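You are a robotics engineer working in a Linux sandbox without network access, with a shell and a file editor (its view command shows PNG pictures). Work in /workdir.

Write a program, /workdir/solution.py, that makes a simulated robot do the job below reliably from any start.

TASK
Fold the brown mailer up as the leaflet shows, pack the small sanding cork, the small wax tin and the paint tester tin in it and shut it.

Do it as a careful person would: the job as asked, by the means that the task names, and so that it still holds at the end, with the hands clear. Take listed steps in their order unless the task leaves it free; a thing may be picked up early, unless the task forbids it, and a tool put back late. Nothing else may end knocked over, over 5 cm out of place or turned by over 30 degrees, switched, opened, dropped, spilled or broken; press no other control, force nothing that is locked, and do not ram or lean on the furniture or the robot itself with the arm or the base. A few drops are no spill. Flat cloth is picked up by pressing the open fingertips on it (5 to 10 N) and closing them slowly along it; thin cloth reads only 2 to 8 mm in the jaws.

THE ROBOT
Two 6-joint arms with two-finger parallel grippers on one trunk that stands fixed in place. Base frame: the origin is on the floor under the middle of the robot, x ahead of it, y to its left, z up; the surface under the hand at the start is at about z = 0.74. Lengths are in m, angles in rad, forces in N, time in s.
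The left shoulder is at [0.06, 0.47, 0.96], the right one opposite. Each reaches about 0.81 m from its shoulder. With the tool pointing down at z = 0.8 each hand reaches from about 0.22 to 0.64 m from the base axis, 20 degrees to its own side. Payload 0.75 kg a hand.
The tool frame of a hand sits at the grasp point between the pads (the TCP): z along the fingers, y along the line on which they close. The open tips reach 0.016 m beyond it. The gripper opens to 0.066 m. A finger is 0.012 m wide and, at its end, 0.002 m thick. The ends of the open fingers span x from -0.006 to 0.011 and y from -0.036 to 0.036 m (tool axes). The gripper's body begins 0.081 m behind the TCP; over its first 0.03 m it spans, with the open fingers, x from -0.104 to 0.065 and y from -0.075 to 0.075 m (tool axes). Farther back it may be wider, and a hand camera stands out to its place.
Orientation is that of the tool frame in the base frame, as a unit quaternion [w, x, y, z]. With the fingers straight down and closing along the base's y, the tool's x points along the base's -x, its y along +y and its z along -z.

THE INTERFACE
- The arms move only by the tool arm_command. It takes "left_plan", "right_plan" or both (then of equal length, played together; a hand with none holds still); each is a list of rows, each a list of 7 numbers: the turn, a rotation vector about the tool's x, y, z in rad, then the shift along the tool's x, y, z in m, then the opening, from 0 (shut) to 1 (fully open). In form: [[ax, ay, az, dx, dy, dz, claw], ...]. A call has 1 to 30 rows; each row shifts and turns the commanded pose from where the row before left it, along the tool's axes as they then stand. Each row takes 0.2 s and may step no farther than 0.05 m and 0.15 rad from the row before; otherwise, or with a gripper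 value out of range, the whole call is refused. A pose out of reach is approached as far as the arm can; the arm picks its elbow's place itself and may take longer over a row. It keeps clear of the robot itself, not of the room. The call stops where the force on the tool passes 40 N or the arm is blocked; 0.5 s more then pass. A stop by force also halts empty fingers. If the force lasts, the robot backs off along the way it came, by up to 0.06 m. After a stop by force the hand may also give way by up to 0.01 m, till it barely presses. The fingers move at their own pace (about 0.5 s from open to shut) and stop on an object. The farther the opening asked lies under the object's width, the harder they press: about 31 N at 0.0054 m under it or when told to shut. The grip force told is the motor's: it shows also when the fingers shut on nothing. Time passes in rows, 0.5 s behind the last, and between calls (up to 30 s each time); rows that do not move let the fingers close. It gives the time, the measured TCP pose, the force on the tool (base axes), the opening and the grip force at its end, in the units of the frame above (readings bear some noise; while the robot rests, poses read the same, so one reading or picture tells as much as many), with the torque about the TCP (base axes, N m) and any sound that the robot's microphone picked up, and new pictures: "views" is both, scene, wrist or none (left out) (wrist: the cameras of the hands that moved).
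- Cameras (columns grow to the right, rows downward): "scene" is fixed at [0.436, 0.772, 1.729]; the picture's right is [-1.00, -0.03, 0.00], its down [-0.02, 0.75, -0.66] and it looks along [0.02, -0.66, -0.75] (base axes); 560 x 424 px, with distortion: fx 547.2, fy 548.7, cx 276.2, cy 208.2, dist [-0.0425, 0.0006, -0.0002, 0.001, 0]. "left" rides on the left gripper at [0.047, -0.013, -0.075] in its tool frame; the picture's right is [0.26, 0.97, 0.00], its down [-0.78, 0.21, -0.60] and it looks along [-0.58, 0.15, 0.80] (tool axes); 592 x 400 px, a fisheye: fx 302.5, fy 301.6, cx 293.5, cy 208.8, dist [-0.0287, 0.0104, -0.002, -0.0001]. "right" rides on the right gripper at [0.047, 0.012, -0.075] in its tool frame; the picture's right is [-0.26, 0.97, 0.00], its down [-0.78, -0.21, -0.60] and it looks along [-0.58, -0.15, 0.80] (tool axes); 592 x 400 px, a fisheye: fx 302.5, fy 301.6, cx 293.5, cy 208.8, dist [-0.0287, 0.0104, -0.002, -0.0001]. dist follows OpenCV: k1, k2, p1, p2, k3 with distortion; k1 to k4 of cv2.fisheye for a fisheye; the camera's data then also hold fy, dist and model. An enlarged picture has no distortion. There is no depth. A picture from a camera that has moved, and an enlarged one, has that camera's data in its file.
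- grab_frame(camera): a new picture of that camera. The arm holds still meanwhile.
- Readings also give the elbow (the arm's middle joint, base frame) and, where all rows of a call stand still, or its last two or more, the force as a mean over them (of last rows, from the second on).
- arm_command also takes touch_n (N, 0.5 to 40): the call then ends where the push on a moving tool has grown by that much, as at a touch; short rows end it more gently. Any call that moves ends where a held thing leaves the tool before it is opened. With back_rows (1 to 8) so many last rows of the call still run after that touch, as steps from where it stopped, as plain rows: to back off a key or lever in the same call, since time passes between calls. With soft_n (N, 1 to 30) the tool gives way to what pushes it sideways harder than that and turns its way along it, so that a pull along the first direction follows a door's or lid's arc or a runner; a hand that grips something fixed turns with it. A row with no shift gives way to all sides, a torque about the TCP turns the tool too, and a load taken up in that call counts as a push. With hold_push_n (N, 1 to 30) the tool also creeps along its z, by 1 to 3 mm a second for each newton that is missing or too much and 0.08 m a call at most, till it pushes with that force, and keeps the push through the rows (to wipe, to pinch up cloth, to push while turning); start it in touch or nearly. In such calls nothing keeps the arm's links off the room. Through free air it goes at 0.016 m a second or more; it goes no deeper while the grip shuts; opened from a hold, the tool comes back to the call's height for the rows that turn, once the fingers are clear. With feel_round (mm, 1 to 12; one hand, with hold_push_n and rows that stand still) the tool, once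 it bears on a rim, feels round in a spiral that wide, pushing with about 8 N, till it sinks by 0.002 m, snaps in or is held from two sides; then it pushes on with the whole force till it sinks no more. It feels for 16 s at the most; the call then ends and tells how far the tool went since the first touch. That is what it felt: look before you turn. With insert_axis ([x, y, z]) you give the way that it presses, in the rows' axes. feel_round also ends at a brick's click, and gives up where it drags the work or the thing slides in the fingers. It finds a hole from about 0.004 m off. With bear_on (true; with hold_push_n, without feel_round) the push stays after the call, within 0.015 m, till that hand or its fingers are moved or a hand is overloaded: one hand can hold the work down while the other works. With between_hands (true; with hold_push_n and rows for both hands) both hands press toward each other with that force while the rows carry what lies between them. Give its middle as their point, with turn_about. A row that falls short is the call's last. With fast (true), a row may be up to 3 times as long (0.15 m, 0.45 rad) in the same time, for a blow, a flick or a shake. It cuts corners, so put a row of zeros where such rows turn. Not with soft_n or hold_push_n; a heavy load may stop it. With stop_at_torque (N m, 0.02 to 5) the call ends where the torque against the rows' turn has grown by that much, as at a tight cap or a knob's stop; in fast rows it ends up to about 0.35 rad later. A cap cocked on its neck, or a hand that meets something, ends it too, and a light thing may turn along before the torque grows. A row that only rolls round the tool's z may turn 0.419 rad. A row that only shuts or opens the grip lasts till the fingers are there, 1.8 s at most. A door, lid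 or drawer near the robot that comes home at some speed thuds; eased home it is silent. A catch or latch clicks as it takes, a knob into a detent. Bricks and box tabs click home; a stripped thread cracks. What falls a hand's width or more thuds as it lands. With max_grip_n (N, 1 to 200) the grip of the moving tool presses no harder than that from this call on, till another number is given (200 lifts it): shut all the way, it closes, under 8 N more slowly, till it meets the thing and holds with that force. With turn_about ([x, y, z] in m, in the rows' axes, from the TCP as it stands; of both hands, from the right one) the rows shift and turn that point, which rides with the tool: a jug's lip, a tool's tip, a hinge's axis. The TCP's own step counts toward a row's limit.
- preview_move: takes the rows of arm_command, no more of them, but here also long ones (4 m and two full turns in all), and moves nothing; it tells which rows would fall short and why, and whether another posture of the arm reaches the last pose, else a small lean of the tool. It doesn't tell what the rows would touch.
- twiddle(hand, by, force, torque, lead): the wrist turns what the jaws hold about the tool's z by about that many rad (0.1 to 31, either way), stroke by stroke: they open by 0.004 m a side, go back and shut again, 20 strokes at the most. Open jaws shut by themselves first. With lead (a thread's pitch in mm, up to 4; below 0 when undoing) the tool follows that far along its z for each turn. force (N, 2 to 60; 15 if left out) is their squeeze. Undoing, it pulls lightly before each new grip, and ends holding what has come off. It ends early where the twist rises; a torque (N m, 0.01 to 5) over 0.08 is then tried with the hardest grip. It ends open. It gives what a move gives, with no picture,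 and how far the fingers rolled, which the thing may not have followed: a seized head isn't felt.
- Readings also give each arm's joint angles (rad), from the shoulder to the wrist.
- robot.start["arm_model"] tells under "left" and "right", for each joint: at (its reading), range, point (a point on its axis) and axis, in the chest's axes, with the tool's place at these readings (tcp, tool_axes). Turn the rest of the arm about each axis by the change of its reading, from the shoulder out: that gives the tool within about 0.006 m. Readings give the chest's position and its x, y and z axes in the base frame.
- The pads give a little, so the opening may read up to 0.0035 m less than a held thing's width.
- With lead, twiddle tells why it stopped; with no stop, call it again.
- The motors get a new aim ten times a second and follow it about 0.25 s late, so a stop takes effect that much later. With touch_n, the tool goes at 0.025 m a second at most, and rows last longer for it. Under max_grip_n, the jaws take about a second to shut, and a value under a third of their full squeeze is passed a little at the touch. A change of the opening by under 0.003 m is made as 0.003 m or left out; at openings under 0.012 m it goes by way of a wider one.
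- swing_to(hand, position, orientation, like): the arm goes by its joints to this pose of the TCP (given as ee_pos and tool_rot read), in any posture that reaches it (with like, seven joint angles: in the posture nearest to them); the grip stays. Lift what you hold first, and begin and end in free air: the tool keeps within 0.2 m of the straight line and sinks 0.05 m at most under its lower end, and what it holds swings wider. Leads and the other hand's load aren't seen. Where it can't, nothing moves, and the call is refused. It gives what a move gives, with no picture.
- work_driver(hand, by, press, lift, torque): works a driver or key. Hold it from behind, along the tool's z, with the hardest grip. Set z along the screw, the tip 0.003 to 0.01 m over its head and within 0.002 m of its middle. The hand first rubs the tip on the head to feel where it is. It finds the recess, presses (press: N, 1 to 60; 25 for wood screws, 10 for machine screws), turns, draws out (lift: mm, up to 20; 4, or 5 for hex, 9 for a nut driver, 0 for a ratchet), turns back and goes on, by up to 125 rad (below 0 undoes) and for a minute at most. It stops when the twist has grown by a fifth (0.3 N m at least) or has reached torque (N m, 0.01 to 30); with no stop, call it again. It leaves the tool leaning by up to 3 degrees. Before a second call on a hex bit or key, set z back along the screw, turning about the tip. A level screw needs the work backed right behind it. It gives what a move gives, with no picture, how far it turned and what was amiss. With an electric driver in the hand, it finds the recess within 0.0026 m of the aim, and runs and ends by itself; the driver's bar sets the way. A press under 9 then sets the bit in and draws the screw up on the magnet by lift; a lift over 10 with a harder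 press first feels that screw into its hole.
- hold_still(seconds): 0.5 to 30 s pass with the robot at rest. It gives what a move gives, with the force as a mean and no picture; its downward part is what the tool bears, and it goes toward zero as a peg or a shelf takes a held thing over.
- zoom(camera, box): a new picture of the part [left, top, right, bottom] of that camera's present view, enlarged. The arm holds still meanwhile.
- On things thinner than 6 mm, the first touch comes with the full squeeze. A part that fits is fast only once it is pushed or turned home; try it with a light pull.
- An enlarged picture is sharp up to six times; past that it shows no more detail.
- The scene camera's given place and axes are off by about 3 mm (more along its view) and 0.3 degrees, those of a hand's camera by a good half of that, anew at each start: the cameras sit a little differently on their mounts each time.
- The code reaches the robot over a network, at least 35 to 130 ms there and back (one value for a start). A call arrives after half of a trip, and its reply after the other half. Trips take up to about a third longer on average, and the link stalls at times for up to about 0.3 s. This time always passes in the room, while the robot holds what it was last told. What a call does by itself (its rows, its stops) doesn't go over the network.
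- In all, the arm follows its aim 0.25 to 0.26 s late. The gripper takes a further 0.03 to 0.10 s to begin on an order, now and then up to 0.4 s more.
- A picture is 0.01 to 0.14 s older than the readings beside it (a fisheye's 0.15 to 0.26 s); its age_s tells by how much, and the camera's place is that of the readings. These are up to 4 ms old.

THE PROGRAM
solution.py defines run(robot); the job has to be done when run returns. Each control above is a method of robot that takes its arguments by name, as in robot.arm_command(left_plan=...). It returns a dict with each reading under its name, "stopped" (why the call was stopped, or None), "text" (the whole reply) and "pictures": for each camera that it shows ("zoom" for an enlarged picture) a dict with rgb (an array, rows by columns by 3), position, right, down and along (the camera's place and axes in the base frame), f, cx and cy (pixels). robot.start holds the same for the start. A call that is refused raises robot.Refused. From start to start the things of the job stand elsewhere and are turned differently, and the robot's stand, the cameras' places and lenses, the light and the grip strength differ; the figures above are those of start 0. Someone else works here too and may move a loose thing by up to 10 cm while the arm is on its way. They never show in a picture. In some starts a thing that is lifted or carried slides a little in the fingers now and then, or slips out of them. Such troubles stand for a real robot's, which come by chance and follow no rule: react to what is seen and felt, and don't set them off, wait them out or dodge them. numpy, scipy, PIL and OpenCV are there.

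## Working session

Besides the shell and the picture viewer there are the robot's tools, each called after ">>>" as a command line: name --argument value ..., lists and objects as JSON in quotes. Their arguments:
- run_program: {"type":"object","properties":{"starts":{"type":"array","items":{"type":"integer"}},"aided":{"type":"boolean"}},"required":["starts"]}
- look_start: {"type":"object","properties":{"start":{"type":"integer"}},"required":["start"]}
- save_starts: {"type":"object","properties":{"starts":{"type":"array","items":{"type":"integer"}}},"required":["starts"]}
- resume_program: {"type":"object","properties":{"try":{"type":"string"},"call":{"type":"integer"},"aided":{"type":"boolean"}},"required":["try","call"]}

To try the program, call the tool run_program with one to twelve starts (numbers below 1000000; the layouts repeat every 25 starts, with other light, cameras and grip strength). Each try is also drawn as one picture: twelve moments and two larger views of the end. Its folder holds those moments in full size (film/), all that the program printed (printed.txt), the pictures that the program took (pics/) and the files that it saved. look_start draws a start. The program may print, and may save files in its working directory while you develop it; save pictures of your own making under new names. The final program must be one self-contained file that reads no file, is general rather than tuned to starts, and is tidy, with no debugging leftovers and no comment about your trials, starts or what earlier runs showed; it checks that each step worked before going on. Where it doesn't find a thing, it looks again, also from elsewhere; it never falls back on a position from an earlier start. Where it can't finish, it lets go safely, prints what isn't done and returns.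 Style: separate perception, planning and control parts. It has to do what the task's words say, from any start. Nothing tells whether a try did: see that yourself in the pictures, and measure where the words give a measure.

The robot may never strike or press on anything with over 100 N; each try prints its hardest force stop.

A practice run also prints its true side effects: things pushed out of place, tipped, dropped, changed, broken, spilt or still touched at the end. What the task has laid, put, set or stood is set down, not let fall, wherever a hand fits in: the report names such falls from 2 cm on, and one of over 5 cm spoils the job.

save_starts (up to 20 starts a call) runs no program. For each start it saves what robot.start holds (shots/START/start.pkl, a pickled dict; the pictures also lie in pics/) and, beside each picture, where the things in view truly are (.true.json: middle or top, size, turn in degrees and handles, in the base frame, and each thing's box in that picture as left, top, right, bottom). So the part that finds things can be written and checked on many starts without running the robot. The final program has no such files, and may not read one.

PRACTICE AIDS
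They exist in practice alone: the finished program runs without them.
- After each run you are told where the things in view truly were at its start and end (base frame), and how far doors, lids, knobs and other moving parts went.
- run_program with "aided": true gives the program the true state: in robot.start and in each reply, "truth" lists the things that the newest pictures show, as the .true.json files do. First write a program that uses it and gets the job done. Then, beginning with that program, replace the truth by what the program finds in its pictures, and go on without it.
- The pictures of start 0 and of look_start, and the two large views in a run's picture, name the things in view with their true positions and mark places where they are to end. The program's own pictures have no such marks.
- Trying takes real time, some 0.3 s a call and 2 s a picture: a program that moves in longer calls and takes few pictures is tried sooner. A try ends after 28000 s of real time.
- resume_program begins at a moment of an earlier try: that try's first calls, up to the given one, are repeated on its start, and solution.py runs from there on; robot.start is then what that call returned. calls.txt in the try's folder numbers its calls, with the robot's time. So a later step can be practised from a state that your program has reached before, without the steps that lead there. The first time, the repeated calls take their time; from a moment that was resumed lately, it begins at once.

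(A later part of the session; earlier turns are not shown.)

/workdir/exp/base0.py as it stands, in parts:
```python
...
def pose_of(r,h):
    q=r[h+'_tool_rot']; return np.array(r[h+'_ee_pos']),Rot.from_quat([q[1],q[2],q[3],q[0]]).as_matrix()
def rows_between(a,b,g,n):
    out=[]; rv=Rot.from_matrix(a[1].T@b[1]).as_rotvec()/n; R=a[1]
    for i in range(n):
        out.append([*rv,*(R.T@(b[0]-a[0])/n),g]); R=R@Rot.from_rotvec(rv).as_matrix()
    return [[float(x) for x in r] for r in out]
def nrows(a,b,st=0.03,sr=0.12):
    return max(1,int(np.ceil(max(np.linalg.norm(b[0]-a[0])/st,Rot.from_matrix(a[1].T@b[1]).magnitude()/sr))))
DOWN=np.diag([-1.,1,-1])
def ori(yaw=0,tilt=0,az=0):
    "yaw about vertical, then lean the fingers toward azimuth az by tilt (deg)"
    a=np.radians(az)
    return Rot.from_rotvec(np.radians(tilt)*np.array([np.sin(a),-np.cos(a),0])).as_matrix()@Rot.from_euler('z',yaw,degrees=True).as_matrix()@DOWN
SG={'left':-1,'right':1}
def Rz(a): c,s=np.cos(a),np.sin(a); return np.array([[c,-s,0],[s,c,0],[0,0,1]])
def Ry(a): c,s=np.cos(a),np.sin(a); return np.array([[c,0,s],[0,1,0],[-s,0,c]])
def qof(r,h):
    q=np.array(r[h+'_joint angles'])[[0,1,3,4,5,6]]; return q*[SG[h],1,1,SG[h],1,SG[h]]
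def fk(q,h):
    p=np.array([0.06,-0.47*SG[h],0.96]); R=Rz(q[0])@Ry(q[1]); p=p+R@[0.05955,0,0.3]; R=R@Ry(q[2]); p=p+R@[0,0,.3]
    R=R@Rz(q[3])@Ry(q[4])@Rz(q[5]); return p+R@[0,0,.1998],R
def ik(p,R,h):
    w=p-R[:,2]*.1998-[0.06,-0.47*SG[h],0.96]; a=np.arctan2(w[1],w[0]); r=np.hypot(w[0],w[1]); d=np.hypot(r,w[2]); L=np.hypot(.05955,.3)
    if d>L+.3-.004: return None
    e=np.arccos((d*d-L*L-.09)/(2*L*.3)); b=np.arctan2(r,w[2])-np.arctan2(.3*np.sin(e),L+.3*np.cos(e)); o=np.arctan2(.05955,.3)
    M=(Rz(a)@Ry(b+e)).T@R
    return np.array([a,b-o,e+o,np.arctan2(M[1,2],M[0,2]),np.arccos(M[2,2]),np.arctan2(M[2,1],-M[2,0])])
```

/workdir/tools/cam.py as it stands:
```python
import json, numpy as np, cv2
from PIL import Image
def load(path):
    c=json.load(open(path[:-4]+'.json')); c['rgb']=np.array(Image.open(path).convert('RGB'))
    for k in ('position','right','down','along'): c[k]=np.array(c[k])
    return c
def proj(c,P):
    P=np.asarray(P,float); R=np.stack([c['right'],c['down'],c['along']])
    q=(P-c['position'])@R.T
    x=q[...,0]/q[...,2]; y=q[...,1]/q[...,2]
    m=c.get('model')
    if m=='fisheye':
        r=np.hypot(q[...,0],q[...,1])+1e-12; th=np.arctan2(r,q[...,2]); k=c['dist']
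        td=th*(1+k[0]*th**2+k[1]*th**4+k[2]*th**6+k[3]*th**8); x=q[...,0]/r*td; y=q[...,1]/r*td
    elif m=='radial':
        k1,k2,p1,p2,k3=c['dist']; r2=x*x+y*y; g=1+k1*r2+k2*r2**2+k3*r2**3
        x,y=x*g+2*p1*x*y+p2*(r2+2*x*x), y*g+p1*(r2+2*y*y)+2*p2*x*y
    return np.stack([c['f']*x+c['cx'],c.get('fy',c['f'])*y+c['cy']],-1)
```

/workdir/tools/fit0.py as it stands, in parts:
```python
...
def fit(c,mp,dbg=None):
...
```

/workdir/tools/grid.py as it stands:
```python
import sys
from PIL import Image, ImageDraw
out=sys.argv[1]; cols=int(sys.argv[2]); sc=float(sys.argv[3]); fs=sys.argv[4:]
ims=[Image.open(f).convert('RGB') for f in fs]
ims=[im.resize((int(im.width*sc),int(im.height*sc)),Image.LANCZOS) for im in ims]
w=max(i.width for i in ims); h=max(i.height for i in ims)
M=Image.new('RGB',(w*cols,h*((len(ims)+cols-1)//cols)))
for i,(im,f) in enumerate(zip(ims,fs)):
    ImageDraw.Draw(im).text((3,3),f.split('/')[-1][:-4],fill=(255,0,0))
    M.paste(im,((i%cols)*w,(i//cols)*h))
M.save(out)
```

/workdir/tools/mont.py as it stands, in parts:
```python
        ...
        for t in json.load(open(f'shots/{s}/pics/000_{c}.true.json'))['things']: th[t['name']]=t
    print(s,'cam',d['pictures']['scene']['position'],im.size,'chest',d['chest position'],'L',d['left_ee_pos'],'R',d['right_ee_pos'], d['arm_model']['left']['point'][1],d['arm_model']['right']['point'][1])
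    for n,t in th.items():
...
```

```bash
cd /workdir; ls -la --time-style=full-iso runs/006_start19/ runs/006_start12 | head -30; cat > tools/cal0.py <<'E'
import sys,pickle; sys.path.insert(0,'tools'); sys.path.insert(0,'exp')
from fit0 import *
out={}
for s,mp in ((19,[0.2968,-0.059,-89.8]),(12,[0.306,-0.081,-88.8])):
    log=pickle.load(open(f'runs/006_start{s}/log.pkl','rb'))
    for r in log:
        h=r['hand']; c=r['pictures'][h]; x,n,e=fit(c,np.array([mp[0],mp[1],np.radians(mp[2]+90)]))
        p,R=pose_of(r,h); pt=c['position']+x[:3]+Rot.from_rotvec(x[3:]).apply(p-c['position'])
        q=qof(r,h); qc=ik(*r['cmd'],h); q0=ik(*r['from'],h)
        if s==19: print(h[0],n,round(e,2),'dTCP',np.round((pt-p)*1000,1),'rot',np.round(np.degrees(x[3:]),1),'fk',np.round((fk(q,h)[0]-p)*1000,1),'q-qc',np.round((q-qc)*1000),''.join('+' if d>0 else '-' for d in qc-q0))
        out.setdefault((s,h),[]).append(dict(q=q,qc=qc,q0=q0,p=p,R=R,pt=pt,dr=x[3:],n=n,e=e))
pickle.dump(out,open('exp/cal0.pkl','wb'))
E
python3 tools/cal0.py; python3 tools/grid.py view/a.png 4 1 runs/006_start19/pics/*zoom*.png
```

```text
runs/006_start12:
total 34848
drwxr-xr-x 4 agent agent     4096 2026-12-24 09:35:06.847053734 +0000 .
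drwxr-xr-x 7 agent agent     4096 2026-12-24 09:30:35.315043810 +0000 ..
-rw-r--r-- 1 agent agent     1281 1970-01-01 00:00:00.000000000 +0000 calls.txt
drwxr-xr-x 2 agent agent     4096 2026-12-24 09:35:06.839053734 +0000 film
-rw-r--r-- 1 agent agent  1279301 1970-01-01 00:00:00.000000000 +0000 film.png
-rw-r--r-- 1 agent agent 34376969 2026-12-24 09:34:52.855053223 +0000 log.pkl
drwxr-xr-x 2 agent agent     4096 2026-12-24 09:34:49.707653831 +0000 pics
-rw-r--r-- 1 agent agent        0 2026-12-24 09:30:33.707043751 +0000 printed.txt
-rw-r--r-- 1 agent agent     3196 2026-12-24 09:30:33.227275118 +0000 solution.py

runs/006_start19/:
total 34952
drwxr-xr-x 4 agent agent     4096 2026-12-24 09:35:09.871053845 +0000 .
drwxr-xr-x 7 agent agent     4096 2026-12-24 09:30:35.315043810 +0000 ..
-rw-r--r-- 1 agent agent     1281 1970-01-01 00:00:00.000000000 +0000 calls.txt
drwxr-xr-x 2 agent agent     4096 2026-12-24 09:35:09.863053844 +0000 film
-rw-r--r-- 1 agent agent  1386112 1970-01-01 00:00:00.000000000 +0000 film.png
-rw-r--r-- 1 agent agent 34376741 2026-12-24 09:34:57.371053388 +0000 log.pkl
drwxr-xr-x 2 agent agent     4096 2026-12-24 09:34:54.259903299 +0000 pics
-rw-r--r-- 1 agent agent        0 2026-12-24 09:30:35.836925093 +0000 printed.txt
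-rw-r--r-- 1 agent agent     3196 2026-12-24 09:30:35.322695003 +0000 solution.py
r 222 0.23 dTCP [-3.7  3.7  4. ] rot [ 2.  -0.6 -0.2] fk [ 0.4 -0.   0.3] q-qc [ 1. 13. -3.  1.  3.  0.] --+---
r 183 0.23 dTCP [-5.6  7.4  4.5] rot [ 2.3 -0.3 -0.3] fk [ 0.  -0.2  0.1] q-qc [-1.  8.  2. -5. -9.  3.] +-++++
r 214 0.23 dTCP [-3.5  7.7  3.1] rot [ 1.8 -1.  -0.6] fk [0.2 0.1 0.4] q-qc [ -2. -11.  10.   1.  -9.  -8.] -+-+++
r 87 0.62 dTCP [-14.   -2.6  21.9] rot [-1.2 -3.2 -2.8] fk [ 0.4 -0.3 -0.7] q-qc [  1. -14.  16.   2. -12.  -1.] -+-++-
r 158 0.25 dTCP [-0.5  5.3  2. ] rot [ 1. -1. -1.] fk [-0.1 -0.4 -0.2] q-qc [  0. -10.   9.   9.  -4.  -9.] -+-+++
r 174 0.25 dTCP [-3.1  3.6  4.1] rot [ 1.6 -0.9 -0.9] fk [-0.1 -0.1 -0.2] q-qc [-4.  9.  7.  4. -5. -3.] +-+---
r 206 0.24 dTCP [-2.1  3.1  2.6] rot [ 1.7 -0.8 -0.6] fk [ 0.2 -0.7 -0.2] q-qc [  0.  10.   1.  11. -10.   2.] --+-+-
r 178 0.24 dTCP [-5.7  7.7  4.4] rot [ 2.  -0.8 -0.4] fk [-0.4  0.1 -0.7] q-qc [ -2. -19.  24.   2. -18.  -0.] ++--++
r 197 0.25 dTCP [-1.4  4.8  2.5] rot [ 0.7 -1.2 -1. ] fk [ 0.1 -0.2 -0.1] q-qc [ -4.  16.   6.   7. -14.  -5.] --+++-
r 154 0.23 dTCP [-2.6  3.2  3.3] rot [ 1.9 -0.6 -0.6] fk [-0.1 -0.3 -0.5] q-qc [-1.  1.  9.  0. -8.  7.] +-+---
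r 137 0.24 dTCP [-3.7  4.2  4. ] rot [ 2.  -0.5 -0.4] fk [-0.3  0.  -0.4] q-qc [ -2. -16.  17.   7. -17.  -4.] ++--++
r 183 0.24 dTCP [-6.1  6.4  4.7] rot [ 2.3 -0.1 -0.3] fk [-0.4 -0.3 -0. ] q-qc [-1.  8.  2. -1. -7.  5.] +-+--+
r 124 0.23 dTCP [-4.3  6.   4.3] rot [ 1.9 -0.1 -0.1] fk [0.  0.4 0.3] q-qc [  2. -15.  15.   2. -14.   2.] -+--+-
r 145 0.23 dTCP [-6.2  5.4  4.4] rot [ 2.2 -0.4 -0.4] fk [-0.5  0.3 -0.1] q-qc [  0. -13.  13.   2.  -2.  -8.] -+-+-+
r 157 0.23 dTCP [-4.8  9.2  3.9] rot [ 2.1 -0.4 -0.3] fk [-0.3 -0.1 -0. ] q-qc [ -2.  12.   8.  -3. -12.   5.] +-+-++
r 129 0.24 dTCP [-3.9  2.3  1.8] rot [ 1.5 -1.  -1. ] fk [ 0.4 -0.1  0.5] q-qc [ -1.  -9.   9.   8. -12.   0.] -+-++-
r 167 0.23 dTCP [-7.4  7.3  3.4] rot [ 2.3 -0.4 -0.2] fk [ 0.5 -0.1  0.3] q-qc [  2. -16.  17.  -2. -14.   2.] +-+--+
r 145 0.23 dTCP [-7.4  6.   2.5] rot [ 2.4 -0.3  0.2] fk [ 0.   0.1 -0.1] q-qc [ 1. 17.  0.  2. -6. 11.] --+---
r 128 0.24 dTCP [-3.3  5.8  5.1] rot [ 1.4 -0.3 -0.7] fk [ 0.7 -0.2  0.2] q-qc [ 4. 12.  1. -5. -9.  7.] --++--
r 234 0.24 dTCP [-3.9  6.7  4.4] rot [ 1.7 -0.6 -0.8] fk [-0.1 -0.1  0.1] q-qc [ -5. -20.  23.  -3. -14. -10.] ++-+++
r 224 0.25 dTCP [-6.6  6.3  2.6] rot [ 2.4 -0.3  0.1] fk [0.2 0.1 0.1] q-qc [ 6. 14.  1. -1. -3. 12.] --+---
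r 182 0.24 dTCP [-3.2  1.8  3.1] rot [ 1.7 -0.7 -0.6] fk [ 0.3 -0.1 -0.1] q-qc [ -0. -19.  25.   4. -21.   1.] -+-++-
r 192 0.25 dTCP [-4.5  7.5  5.8] rot [ 2.1 -0.5 -0.4] fk [-0.8  0.2 -0.5] q-qc [  3.   9.  11.  -8. -11.  11.] +-+--+
r 161 0.23 dTCP [-1.8  7.8  4.3] rot [ 1.6 -0.9 -0.7] fk [0.4 0.  0. ] q-qc [ -1.   4.  12.  -1. -23.   0.] --++++
l 196 0.23 dTCP [ 2.2 -0.1 -8.4] rot [ 2.6 -2.4  3. ] fk [-0.4 -0.1 -0.7] q-qc [ 1.  2.  6. 19. -0.  9.] -+--+-
l 198 0.24 dTCP [ 1.5 -1.4 -8. ] rot [ 2.4 -2.2  2.7] fk [-0.5 -0.2 -0.4] q-qc [-2. 36. -9. 15.  3. -5.] +-++-+
l 172 0.25 dTCP [ 2.1 -2.8 -5.7] rot [ 2.3 -2.8  2.6] fk [ 0.5  0.4 -0.8] q-qc [  3.  36. -11.  16.   5. -12.] --++++
l 170 0.24 dTCP [-3.1 -1.2 -9.3] rot [ 2.  -0.   0.5] fk [-0.5 -0.5  0.6] q-qc [  1.  23.  -9.  30.   1. -14.] +-+---
l 216 0.24 dTCP [ -0.3  -1.1 -11.9] rot [ 4.  -1.1  2.3] fk [-0.1  0.3  0.2] q-qc [ -4.   8. -15.  13.  11. -11.] ++-+++
l 211 0.24 dTCP [ 2.8 -0.9 -6.1] rot [ 2.  -2.6  2.7] fk [ 0.   0.3 -0.2] q-qc [-2.  7. -5. 19.  6. -2.] --++--
l 143 0.22 dTCP [-0.7 -3.8 -4.8] rot [ 1.4 -2.1  2. ] fk [-0.3  0.3 -1. ] q-qc [ -2.  29.  -2.  23.   1. -14.] +-++-+
l 160 0.22 dTCP [ 2.  -1.  -5.7] rot [ 1.7 -2.9  3.1] fk [ 0.  -0.1  0.7] q-qc [  3.  18. -27.  18.  19.   6.] -+--+-
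l 176 0.25 dTCP [ 0.3 -2.9 -5.6] rot [ 2.  -2.   2.1] fk [ 0.  -0.1 -0.1] q-qc [ -1.  29.  -6.  21.   2. -13.] +-+--+
l 148 0.24 dTCP [-0.5 -0.4 -8.8] rot [ 2.4 -1.1  1.4] fk [ 0.   0.  -0.1] q-qc [ 3. 25. -5. 18.  1. -4.] --+---
l 160 0.23 dTCP [ 0.1 -3.6 -5. ] rot [ 1.4 -2.2  2.5] fk [ 0.1  0.4 -0.2] q-qc [ -0.  28.  -6.  20.   8. -16.] ---+++
l 218 0.24 dTCP [-3.5 -4.6 -7.6] rot [2.8 1.2 0.5] fk [-0.1  0.3 -0.3] q-qc [ -2.   5.   1.  16.  -6. -13.] +-+---
l 170 0.23 dTCP [ 1.3 -1.2 -7.6] rot [ 3.  -2.2  2.5] fk [-0.6 -0.  -0.1] q-qc [-3. -4.  6. 12.  1. -0.] -+-++-
l 148 0.24 dTCP [ 0.1  1.5 -7.8] rot [ 2.4 -0.8  2.1] fk [ 0.1 -0.4  0.8] q-qc [-2. -4.  6. 11. -5. -3.] ++----
l 180 0.24 dTCP [ 1.4 -3.4 -5.4] rot [ 1.4 -2.2  2.2] fk [-0.1  0.5 -0.3] q-qc [ -3.  28.  -8.  19.  11. -17.] --++-+
l 224 0.24 dTCP [ 3.1 -2.8 -5.1] rot [ 1.1 -2.1  2. ] fk [-0.7 -0.3  0.2] q-qc [ 1.  2.  3. 13. 12. -5.] -+----
l 232 0.24 dTCP [-0.1 -3.1 -5.9] rot [ 2.3 -1.4  1.8] fk [-0.4  0.   0. ] q-qc [ -5.  19.   1.  18.  -3. -18.] +-+--+
l 130 0.54 dTCP [-7.2 -3.3  2. ] rot [ 6.9 -0.   1.3] fk [-0.1  0.5 -0.6] q-qc [-2. -7. -2. 12. -2. -2.] ++--+-
l 166 0.26 dTCP [ -3.9  -0.2 -10.2] rot [3.6 0.2 0.3] fk [ 0.3 -0.2 -0. ] q-qc [-1. 21. -7. 12.  0.  1.] +-+---
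l 169 0.24 dTCP [ 0.3 -2.2 -6.2] rot [ 2.2 -1.2  1.3] fk [-0.3 -0.3  0.3] q-qc [ -1.  14.   9.  12.   1. -12.] -+-+-+
l 237 0.24 dTCP [ 2.1 -5.3 -1. ] rot [ 0.2 -3.8  2.1] fk [ 0.4  0.2 -0.3] q-qc [  1.  31. -11.   6.  14.  -3.] -+-+++
l 184 0.25 dTCP [-2.2 -2.8 -6.3] rot [ 2.2 -1.3  2. ] fk [0.2 0.3 0.1] q-qc [  3.  -5.  10.  16.   4. -10.] ++---+
l 115 0.24 dTCP [ 0.8 -1.9 -5.2] rot [ 1.5 -3.2  2.6] fk [ 0.6  0.3 -0.2] q-qc [-0.  1.  6. 12.  1. -5.] -+-++-
l 194 0.25 dTCP [-0.8 -3.3 -7.1] rot [ 1.6 -0.1  0.8] fk [ 0.3 -0.2 -0.2] q-qc [ -1.  18.  -3.  23.  -1. -15.] +-+---
```

View /workdir/runs/006_start19/film.png

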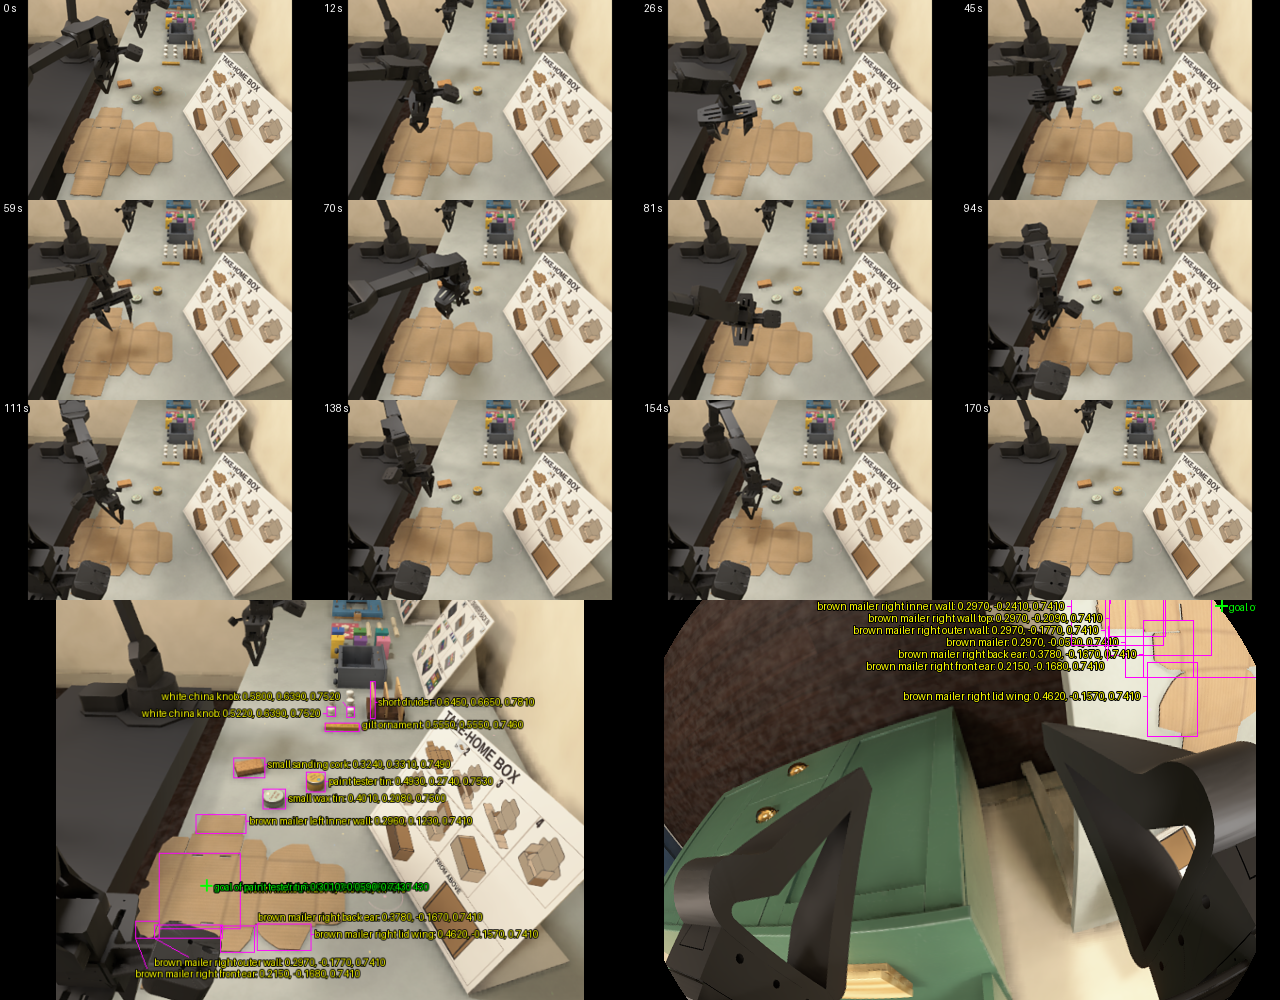

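```bash
cd /workdir; cat > tools/cal1.py <<'E'
import sys,pickle; sys.path.insert(0,'tools'); sys.path.insert(0,'exp')
from base0 import *
from scipy.optimize import least_squares
D=pickle.load(open('exp/cal0.pkl','rb'))
def grav(q,cx=-0.012):
    def U(q):
        R=Rz(q[0])@Ry(q[1]); p=R@[0.06,0,.3]; u=0.79*(R@[0.01,0,.2])[2]; R=R@Ry(q[2]); u+=0.32*(p+R@[0,0,.1])[2]+0.41*(p+R@[0,0,.25])[2]
        p=p+R@[0,0,.3]; R=R@Rz(q[3])@Ry(q[4])@Rz(q[5]); return 9.81*(u+0.7*(p+R@[cx,0,.1])[2])
    return np.array([-(U(q+d)-U(q-d))/2e-4 for d in np.eye(6)*1e-4])
for key,L in D.items():
    h=key[1]; G=[d for d in L if d['e']<0.3]
    for d in L: d['g']=grav(d['q'])
    def res(x,mask):
        y=np.zeros(30); y[mask]=x; o=[]
        for d in G:
            q=d['q']+y[:6]+y[6:12]*d['g']+y[12:18]*np.tanh(d['g']/0.02)+y[18:24]*np.sign(d['qc']-d['q0'])
            p0,R0=fk(d['q'],h); p,R=fk(q,h); p=p+R@y[24:27]; R=R@Rot.from_rotvec(y[27:30]).as_matrix()
            o.append(np.r_[(p-p0-(d['pt']-d['p']))*1000,(Rot.from_matrix(R@R0.T).as_rotvec()-d['dr'])*200])
        return np.r_[np.ravel(o),x*10]
    print(key)
    for name,mask in (('off',range(6)),('off+cam',[*range(6),*range(24,30)]),('off+g+cam',[*range(6),*range(7,12),*range(24,30)]),('+bl',[*range(6),*range(7,12),15,16,17,*range(24,30)]),('+dir',[*range(6),*range(7,12),15,16,17,*range(18,30)])):
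        mask=list(mask); r=least_squares(res,np.zeros(len(mask)),args=(mask,),loss='soft_l1'); e=r.fun[:len(G)*6].reshape(-1,6)
        print('  ',name,np.round(e.std(0),2), np.round(r.x*1000,1) if name in('off+g+cam','+dir') else '')
    for j in range(6):
        s=np.array([np.sign(d['qc'][j]-d['q0'][j]) for d in L]); g=np.array([d['g'][j] for d in L]); e=np.array([(d['q']-d['qc'])[j] for d in L]); k=np.array([abs(d['qc'][j]-d['q0'][j])>.06 for d in L])
        A=np.c_[s*0+1,g,s,s*abs(g)][k]; c=np.linalg.lstsq(A,e[k],rcond=None)[0]; print('     fr',j,np.round(c*1000,1),round((A@c-e[k]).std()*1000,1),np.round([g.min(),g.max()],2))
E
python3 tools/cal1.py;  python3 tools/grid.py view/a.png 2 1 runs/006_start19/pics/*zoom*.png
```

```text
(19, 'right')
   off [1.17 2.44 1.14 0.62 0.59 0.42] 
   off+cam [0.7  1.8  0.96 0.47 0.34 0.47] 
   off+g+cam [0.52 1.36 0.82 0.79 0.54 0.29] [  9.6 -16.  -14.3   8.8 -31.5   6.8   0.5   8.8  15.1 -25.2 -48.4   0.6   2.1  -1.4  -2.6  -4.2   6.8]
   +bl [0.52 1.32 0.8  0.83 0.54 0.31] 
   +dir [0.54 1.26 0.81 0.82 0.56 0.31] [  9.7 -15.  -12.1   9.1 -31.9   6.7   0.4   8.3  19.9 -26.    0.5  -0.9  -0.8  -2.3   0.3  -0.4  -0.7   0.2  -1.    0.4   0.6   2.   -1.8  -2.2  -4.3   6.7]
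     fr 0 [-0.5  0.  -0.5  0. ] 2.0 [-0. -0.]
     fr 1 [  3.6  -1.1 -12.2   0.2] 6.3 [4.48 8.46]
     fr 2 [-75.2  27.1 -10.9   2.1] 4.5 [2.92 3.39]
     fr 3 [  0.1 -26.6  -0.7  -8.2] 3.6 [-0.32  0.2 ]
     fr 4 [ -9.9 -10.4  -3.4  -6.1] 5.0 [-0.17  0.19]
     fr 5 [   1.7 -155.    -3.1   76.7] 5.1 [-0.02  0.03]
(19, 'left')
   off [1.33 1.07 0.78 0.76 0.49 0.38] 
   off+cam [0.72 0.65 0.72 0.46 0.52 0.51] 
   off+g+cam [0.77 0.55 0.61 0.46 0.56 0.44] [-19.   20.9 -35.6  59.8   9.8 -36.8  -0.6   5.8  -3.1   7.9  32.3  -1.9  -0.5   1.9   1.5   2.6 -36.8]
   +bl [0.78 0.53 0.61 0.45 0.58 0.45] 
   +dir [0.77 0.52 0.61 0.45 0.57 0.45] [-19.1  20.8 -35.7  59.9  10.2 -36.8  -0.5   5.8  -3.4  13.6  18.8  -0.1  -1.4   1.2  -0.1  -0.3  -0.5  -0.6   0.1  -0.7  -1.9  -0.5   1.8   1.4   2.7 -36.8]
     fr 0 [-1.   0.  -0.5  0. ] 1.9 [-0. -0.]
     fr 1 [-42.    7.2 -13.3  -0.4] 4.9 [5.06 9.07]
     fr 2 [ 39.6 -12.9 -37.7  10.7] 7.6 [2.79 3.51]
     fr 3 [16.8 -3.9 -0.8 -7.4] 4.9 [-0.28  0.37]
     fr 4 [ 3.1 14.7  1.9 11.8] 5.4 [-0.11  0.33]
     fr 5 [ -7.5  -0.4  -8.9 238.1] 5.1 [-0.05  0.03]
(12, 'right')
   off [2.29 1.53 1.04 0.38 0.5  0.39] 
   off+cam [0.39 0.99 0.6  0.45 0.29 0.38] 
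   off+g+cam [0.39 0.89 0.35 0.58 0.28 0.25] [  4.4  21.4 -13.9 -37.7  25.2  19.3  -1.   -0.1  -8.7   0.7  44.8  -2.7   0.9   0.5  -1.7  -1.3  19.3]
   +bl [0.39 0.89 0.35 0.59 0.29 0.26] 
   +dir [0.37 0.82 0.35 0.57 0.28 0.29] [  4.3  22.6 -17.4 -37.5  25.9  19.4  -1.1   0.8  -8.1  -4.9   2.4   0.4   0.6   2.   -0.7   0.2  -0.    0.   -0.5  -0.9  -2.6   1.    0.6  -1.6  -1.6  19.4]
     fr 0 [-0.2  0.  -0.2  0. ] 1.6 [-0. -0.]
     fr 1 [ -5.5   0.7 -22.3   1.6] 5.5 [4.51 8.46]
     fr 2 [-27.1   9.7 -21.1   5.5] 5.4 [2.92 3.39]
     fr 3 [ 1.3 -9.2 -1.4  6.6] 3.3 [-0.32  0.2 ]
     fr 4 [ -2.8 -33.3  -4.3   6.2] 5.3 [-0.17  0.18]
     fr 5 [ -0.4 -10.7  -3.5  64.4] 3.3 [-0.02  0.03]
(12, 'left')
   off [1.66 1.46 0.84 0.5  0.32 0.28] 
   off+cam [0.58 0.47 0.44 0.46 0.23 0.24] 
   off+g+cam [0.57 0.45 0.36 0.41 0.25 0.21] [-7.1 10.4 -8.6 14.7 12.1 23.5 -0.5 -1.3  2.5  6.  33.  -3.   0.7  4.6 -2.1 -1.  23.5]
   +bl [0.55 0.45 0.36 0.41 0.27 0.21] 
   +dir [0.53 0.42 0.34 0.45 0.29 0.21] [ -7.1  11.1 -11.3  14.9  12.5  23.5  -0.5  -0.6   5.4   2.8  22.2  -0.7   0.    0.6  -0.    0.3   0.4   0.   -0.4  -0.1  -3.    0.7   4.6  -2.1  -1.1  23.5]
     fr 0 [-0.8  0.  -0.6  0. ] 2.0 [-0. -0.]
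     fr 1 [-63.2   9.4 -45.1   3.6] 6.1 [5.07 9.07]
     fr 2 [ 56.6 -18.9 -46.8  13.7] 12.6 [2.79 3.51]
     fr 3 [ 8.7 -2.8 -1.7 -2.3] 4.9 [-0.28  0.37]
     fr 4 [  3.8  22.4   6.3 -22. ] 7.3 [-0.11  0.32]
     fr 5 [-6.1 -8.5 -4.9 86.2] 4.1 [-0.05  0.03]
```

View /workdir/view/a.png

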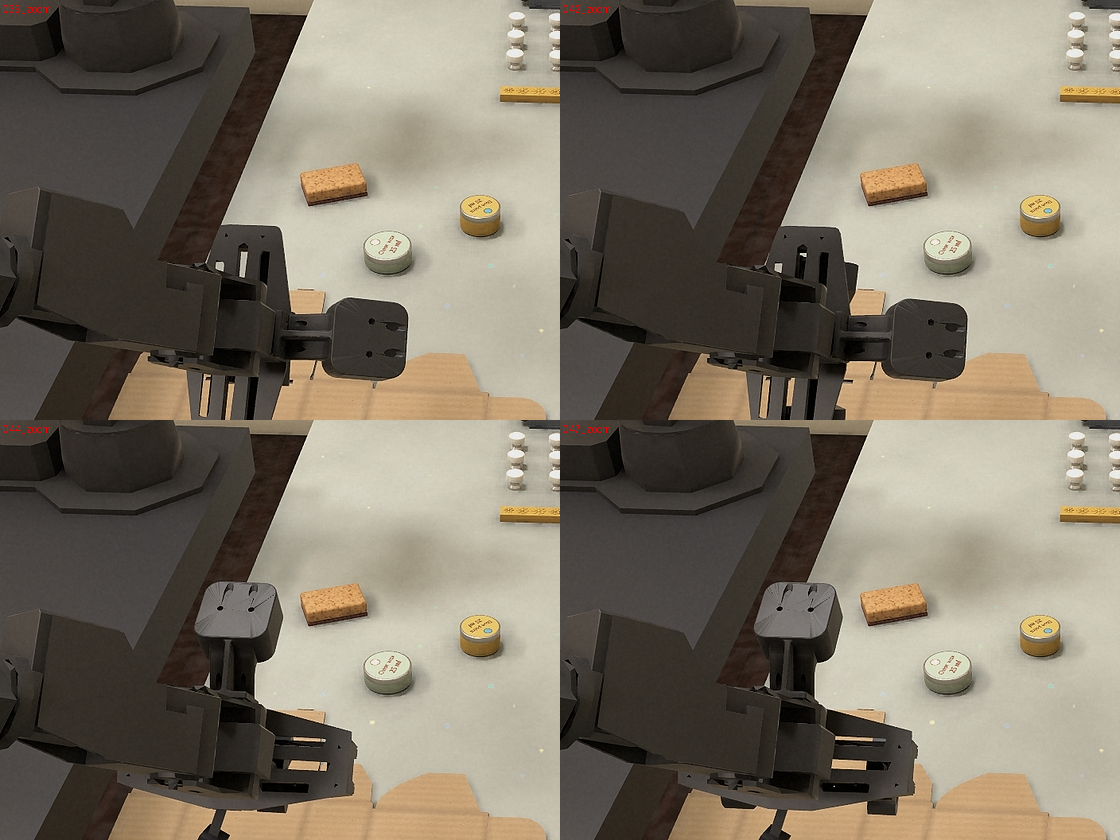

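```bash
cd /workdir
cat exp/base0.py > solution.py; cat >> solution.py <<'E'
def run(robot):
    log=[]
    cmd={h:pose_of(robot.start,h) for h in ('left','right')}
    def go(h,p,R,g=1,**k):
        b=(np.array(p,float),R); n=min(26,nrows(cmd[h],b,.04,.14))
        r=robot.arm_command(**{h+'_plan':rows_between(cmd[h],b,g,n)+[[0,0,0,0,0,0,g]]*4},**k); r['from']=cmd[h]; cmd[h]=b; r['cmd']=b; r['hand']=h
        return r
    go('right',[0.15,-0.2,1.05],DOWN)
    c=robot.start['pictures']['scene']; p=np.array([0.4,0,0.92]); v=p-c['position']; v/=np.linalg.norm(v)
    z=np.array([.35,-.5,-.78]); z-=v*(v@z); z/=np.linalg.norm(z)
    def px(P):
        d=P-c['position']; return np.array([c['cx']+c['f']*(d@c['right'])/(d@c['along']),c['cy']+c['f']*(d@c['down'])/(d@c['along'])])
    R=np.c_[v,np.cross(z,v),z]
    for a,g,hw,back in ((0,1,50,.05),(0,0,50,.05),(np.pi/2,0,50,.05),(np.pi/2,0,110,.1),(0.01,0,110,.1)):
        r=go('left',p,R@Rz(a),g,views='wrist'); u=px(p-z*back)
        r['z']=robot.zoom(camera='scene',box=[int(u[0]-hw*1.33),max(0,int(u[1]-hw)),int(u[0]+hw*1.33),int(u[1]+hw)])['pictures']['zoom']; log.append(r)
    pickle.dump(log,open('log.pkl','wb'))
E
```

```text
(no output)
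```

>>> run_program --starts '[19]' --aided true

```text
start 19: the program ran to its end; ended at 18 s after 11 calls; force stops 0; side effects: none; picture: runs/007_start19/film.png
truly, at the start (base frame, m): brown mailer middle [0.297, -0.059, 0.741], turned -90.0 degrees; small sanding cork middle [0.324, 0.331, 0.749], turned 111.0 degrees; brown mailer inside top [0.301, -0.059, 0.743], turned -90.0 degrees; small wax tin middle [0.401, 0.208, 0.75], turned 74.0 degrees; paint tester tin middle [0.493, 0.274, 0.753], turned -133.0 degrees; brown mailer back wall middle [0.38, -0.059, 0.741], turned to -0.0 degrees (shut 90.0, open 0.0); brown mailer left back ear middle [0.378, 0.05, 0.741], turned to 0.0 degrees (shut 90.0, open 0.0); brown mailer left outer wall middle [0.296, 0.058, 0.741], turned to -0.0 degrees (shut 90.0, open 0.0); brown mailer left wall top middle [0.296, 0.091, 0.741], turned to 0.0 degrees (shut 90.0, open 0.0); brown mailer lid middle [0.461, -0.059, 0.741], turned to -0.0 degrees (shut 90.0, open 0.0); brown mailer left lid wing middle [0.461, 0.04, 0.741], turned to 0.0 degrees (shut 90.0, open 0.0); brown mailer front wall middle [0.214, -0.059, 0.741], turned to -0.0 degrees (shut 90.0, open 0.0); brown mailer left inner wall middle [0.296, 0.123, 0.741], turned to 0.0 degrees (shut 90.0, open 0.0); brown mailer left front ear middle [0.215, 0.049, 0.741], turned to -0.0 degrees (shut 90.0, open 0.0); brown mailer right back ear middle [0.378, -0.167, 0.741], turned to 0.0 degrees (shut 90.0, open 0.0); brown mailer right outer wall middle [0.297, -0.177, 0.741], turned to -0.0 degrees (shut 90.0, open 0.0)
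truly, at the end (base frame, m): brown mailer middle [0.297, -0.059, 0.741], turned -90.0 degrees; small sanding cork middle [0.324, 0.331, 0.749], turned 111.0 degrees; brown mailer inside top [0.301, -0.059, 0.743], turned -90.0 degrees; small wax tin middle [0.401, 0.208, 0.75], turned 74.0 degrees; paint tester tin middle [0.493, 0.274, 0.753], turned -133.0 degrees; brown mailer left back ear middle [0.378, 0.05, 0.741], turned to 0.0 degrees (shut 90.0, open 0.0); brown mailer back wall middle [0.38, -0.059, 0.741], turned to -0.0 degrees (shut 90.0, open 0.0); brown mailer left lid wing middle [0.461, 0.04, 0.741], turned to 0.0 degrees (shut 90.0, open 0.0); brown mailer lid middle [0.461, -0.059, 0.741], turned to -0.0 degrees (shut 90.0, open 0.0); brown mailer left outer wall middle [0.296, 0.058, 0.741], turned to -0.0 degrees (shut 90.0, open 0.0); brown mailer left wall top middle [0.296, 0.091, 0.741], turned to 0.0 degrees (shut 90.0, open 0.0); brown mailer tuck flap middle [0.539, -0.058, 0.741], turned to -0.0 degrees (shut 90.0, open 0.0); brown mailer left inner wall middle [0.296, 0.123, 0.741], turned to 0.0 degrees (shut 90.0, open 0.0); brown mailer right back ear middle [0.378, -0.167, 0.741], turned to 0.0 degrees (shut 90.0, open 0.0); brown mailer right lid wing middle [0.462, -0.157, 0.741], turned to 0.0 degrees (shut 90.0, open 0.0); brown mailer left front ear middle [0.215, 0.049, 0.741], turned to -0.0 degrees (shut 90.0, open 0.0)
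truly, parts that move: brown mailer back wall turns from 90 (shut) to 0 (open) degrees: -0 at the start, -0 to -0 on the way, -0 at the end; brown mailer left back ear turns from 90 (shut) to 0 (open) degrees: 0 at the start, 0 to 0 on the way, 0 at the end; brown mailer left outer wall turns from 90 (shut) to 0 (open) degrees: -0 at the start, -0 to -0 on the way, -0 at the end; brown mailer left wall top turns from 90 (shut) to 0 (open) degrees: 0 at the start, 0 to 0 on the way, 0 at the end; brown mailer lid turns from 90 (shut) to 0 (open) degrees: -0 at the start, -0 to -0 on the way, -0 at the end; brown mailer left lid wing turns from 90 (shut) to 0 (open) degrees: 0 at the start, 0 to 0 on the way, 0 at the end; brown mailer front wall turns from 90 (shut) to 0 (open) degrees: -0 at the start, -0 to -0 on the way, -0 at the end; brown mailer left inner wall turns from 90 (shut) to 0 (open) degrees: 0 at the start, 0 to 0 on the way, 0 at the end
```

```bash
cd /workdir; cat > tools/grip0.py <<'E'
import sys,pickle; sys.path.insert(0,'tools'); sys.path.insert(0,'exp')
from base0 import *
from cam import *
log=pickle.load(open('runs/007_start19/log.pkl','rb'))
off=np.array([-19,20.9-.6*7,-35.6+5.8*3.2,59.8,10.5,-73.6])/1000
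ims=[]
for i,r in enumerate(log):
    q=qof(r,'left'); p0,_=fk(q,'left'); p,R=fk(q+off,'left'); p=p-p0+r['left_ee_pos']; print(r['left_width'])
    ax=1 if i in(0,1,4) else 0
    S,W,Z0=(5,62,-110) if i<3 else (2.5,150,-240)
    a=np.arange(-W,W,1/S); z=np.arange(Z0,24,1/S); A,Z=np.meshgrid(a,z)
    px=proj(r['z'],p+A[...,None]/1000*R[:,ax]+Z[...,None]/1000*R[:,2]).astype(np.float32)
    o=cv2.remap(r['z']['rgb'],px[...,0],px[...,1],cv2.INTER_CUBIC); o=(255*(o/255.)**.55).astype(np.uint8); o2=o.copy()
    st=10 if i<3 else 20
    for t in range(-240,160,st):
        cv2.line(o2,(int((t+W)*S),0),(int((t+W)*S),2000),(0,255,255),1); cv2.line(o2,(0,int((t-Z0)*S)),(2000,int((t-Z0)*S)),(0,255,255),1)
    o=cv2.addWeighted(o,.75,o2,.25,0)
    for t in range(-240,160,st):
        cv2.putText(o,str(t),(int((t+W)*S),10),0,.35,(255,0,0)); cv2.putText(o,str(t),(0,int((t-Z0)*S)),0,.35,(255,0,0))
    ims.append(o)
Image.fromarray(np.hstack(ims[:3])).save('view/a.png');Image.fromarray(np.hstack(ims[3:])).save('view/b.png')
E
python3 tools/grip0.py
```

```text
0.0659
0.0
0.0
0.0
0.0
```

View /workdir/view/a.png

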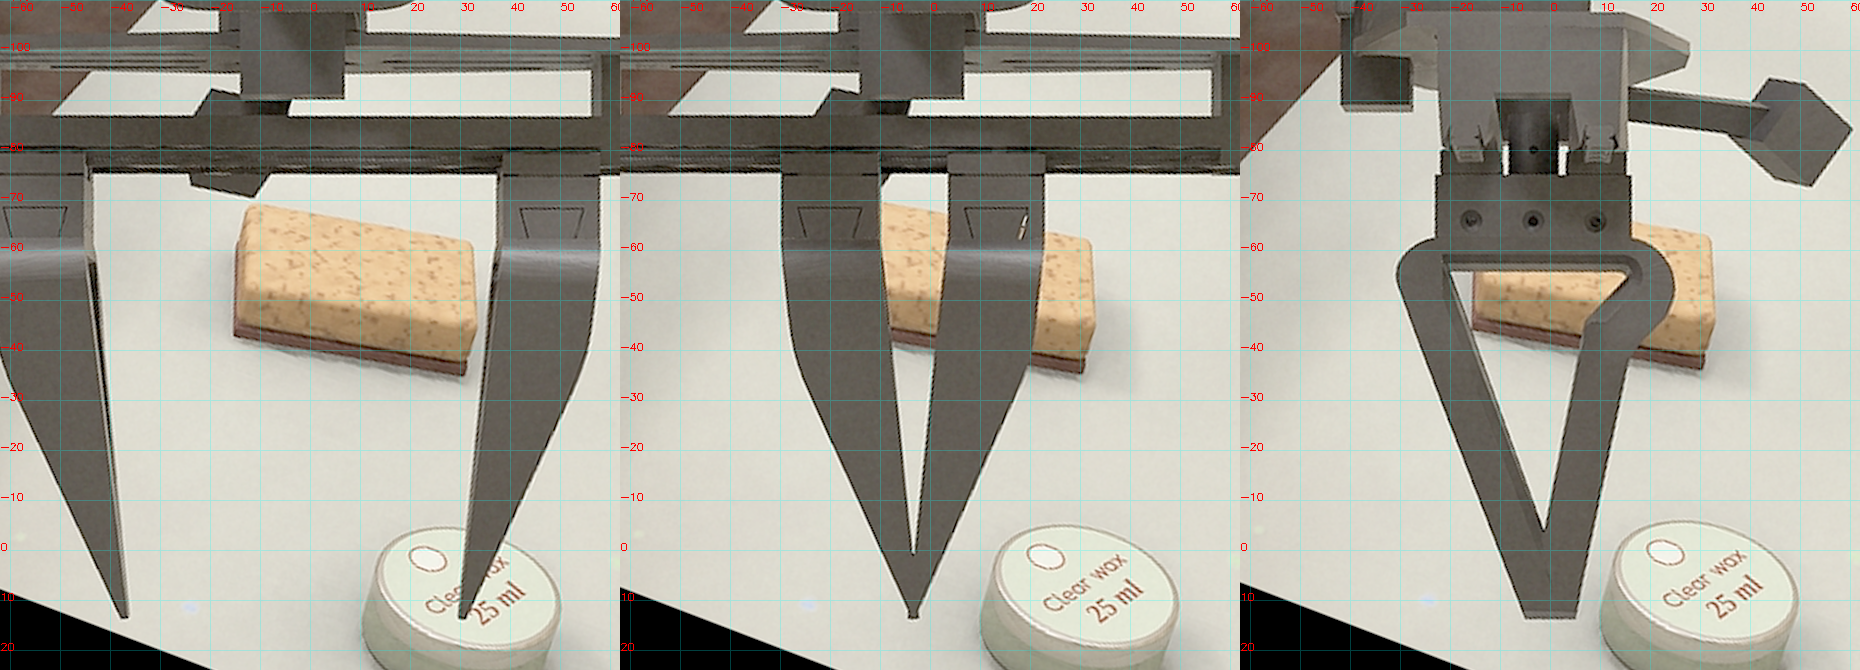

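View /workdir/view/b.png

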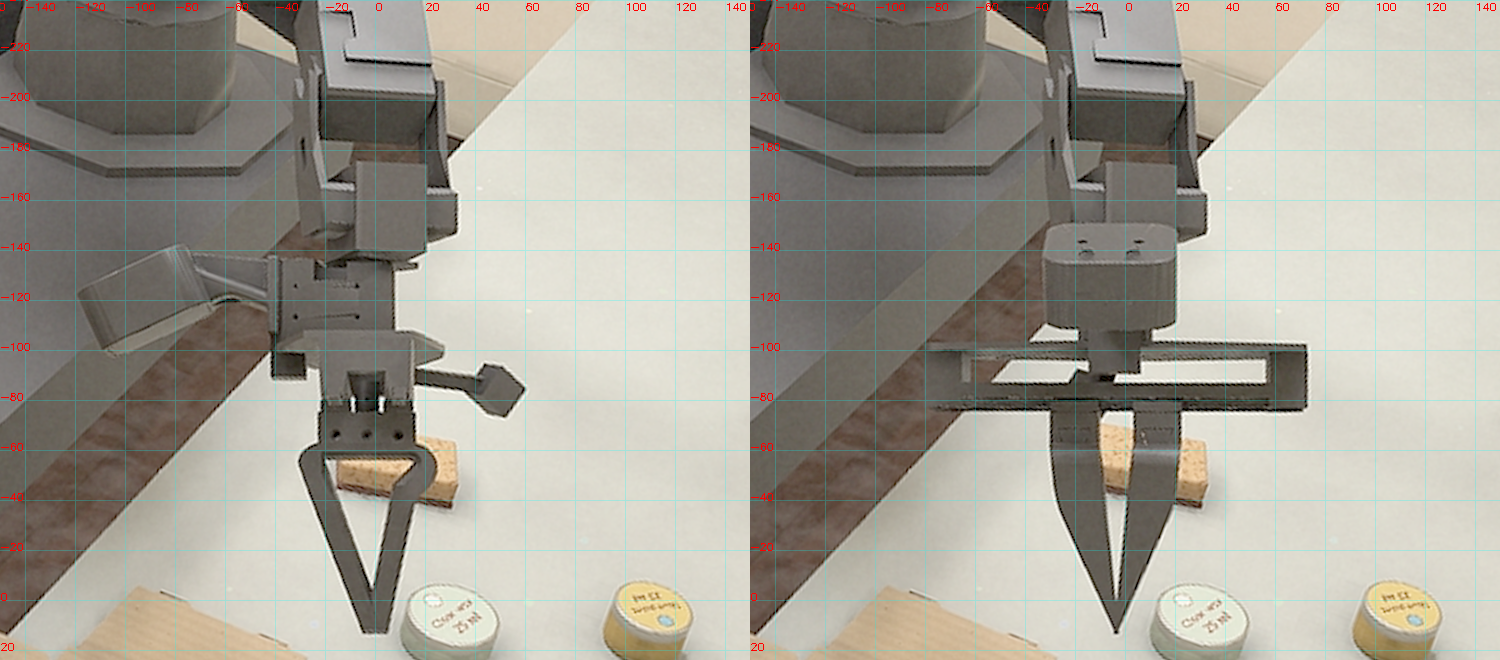

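```bash
cd /workdir
cat exp/base0.py > solution.py; cat >> solution.py <<'E'
def run(robot):
    H=('left','right'); log=[]
    cmd={h:pose_of(robot.start,h) for h in H}
    def go(tg,n=None):
        n=n or max(nrows(cmd[h],tg[h]) for h in H)
        r=robot.arm_command(**{h+'_plan':rows_between(cmd[h],tg[h],0,n) for h in H}); cmd.update(tg)
        log.append([(ik(*cmd[h],h),ik(*pose_of(r,h),h),np.r_[r[h+'_ft_force'],r[h+'_torque']]) for h in H])
    q={h:ik(np.array([.33,-.15*SG[h],.85]),ori(SG[h]*50,25,SG[h]*50),h) for h in H}
    go({h:fk(q[h],h) for h in H})
    for d,n in [(.004,1)]*20+[(-.004,1)]*24+[(.004,1)]*16+[(.02,4)]*3+[(-.02,4)]*8+[(.1,5),(-.1,5),(.1,15),(-.1,15)]:
        for h in H: q[h]=q[h]+d*np.array([1,1,-1,1,1,1])
        go({h:fk(q[h],h) for h in H},n)
    pickle.dump(np.array(log),open('log.pkl','wb'))
E
```

```text
(no output)
```

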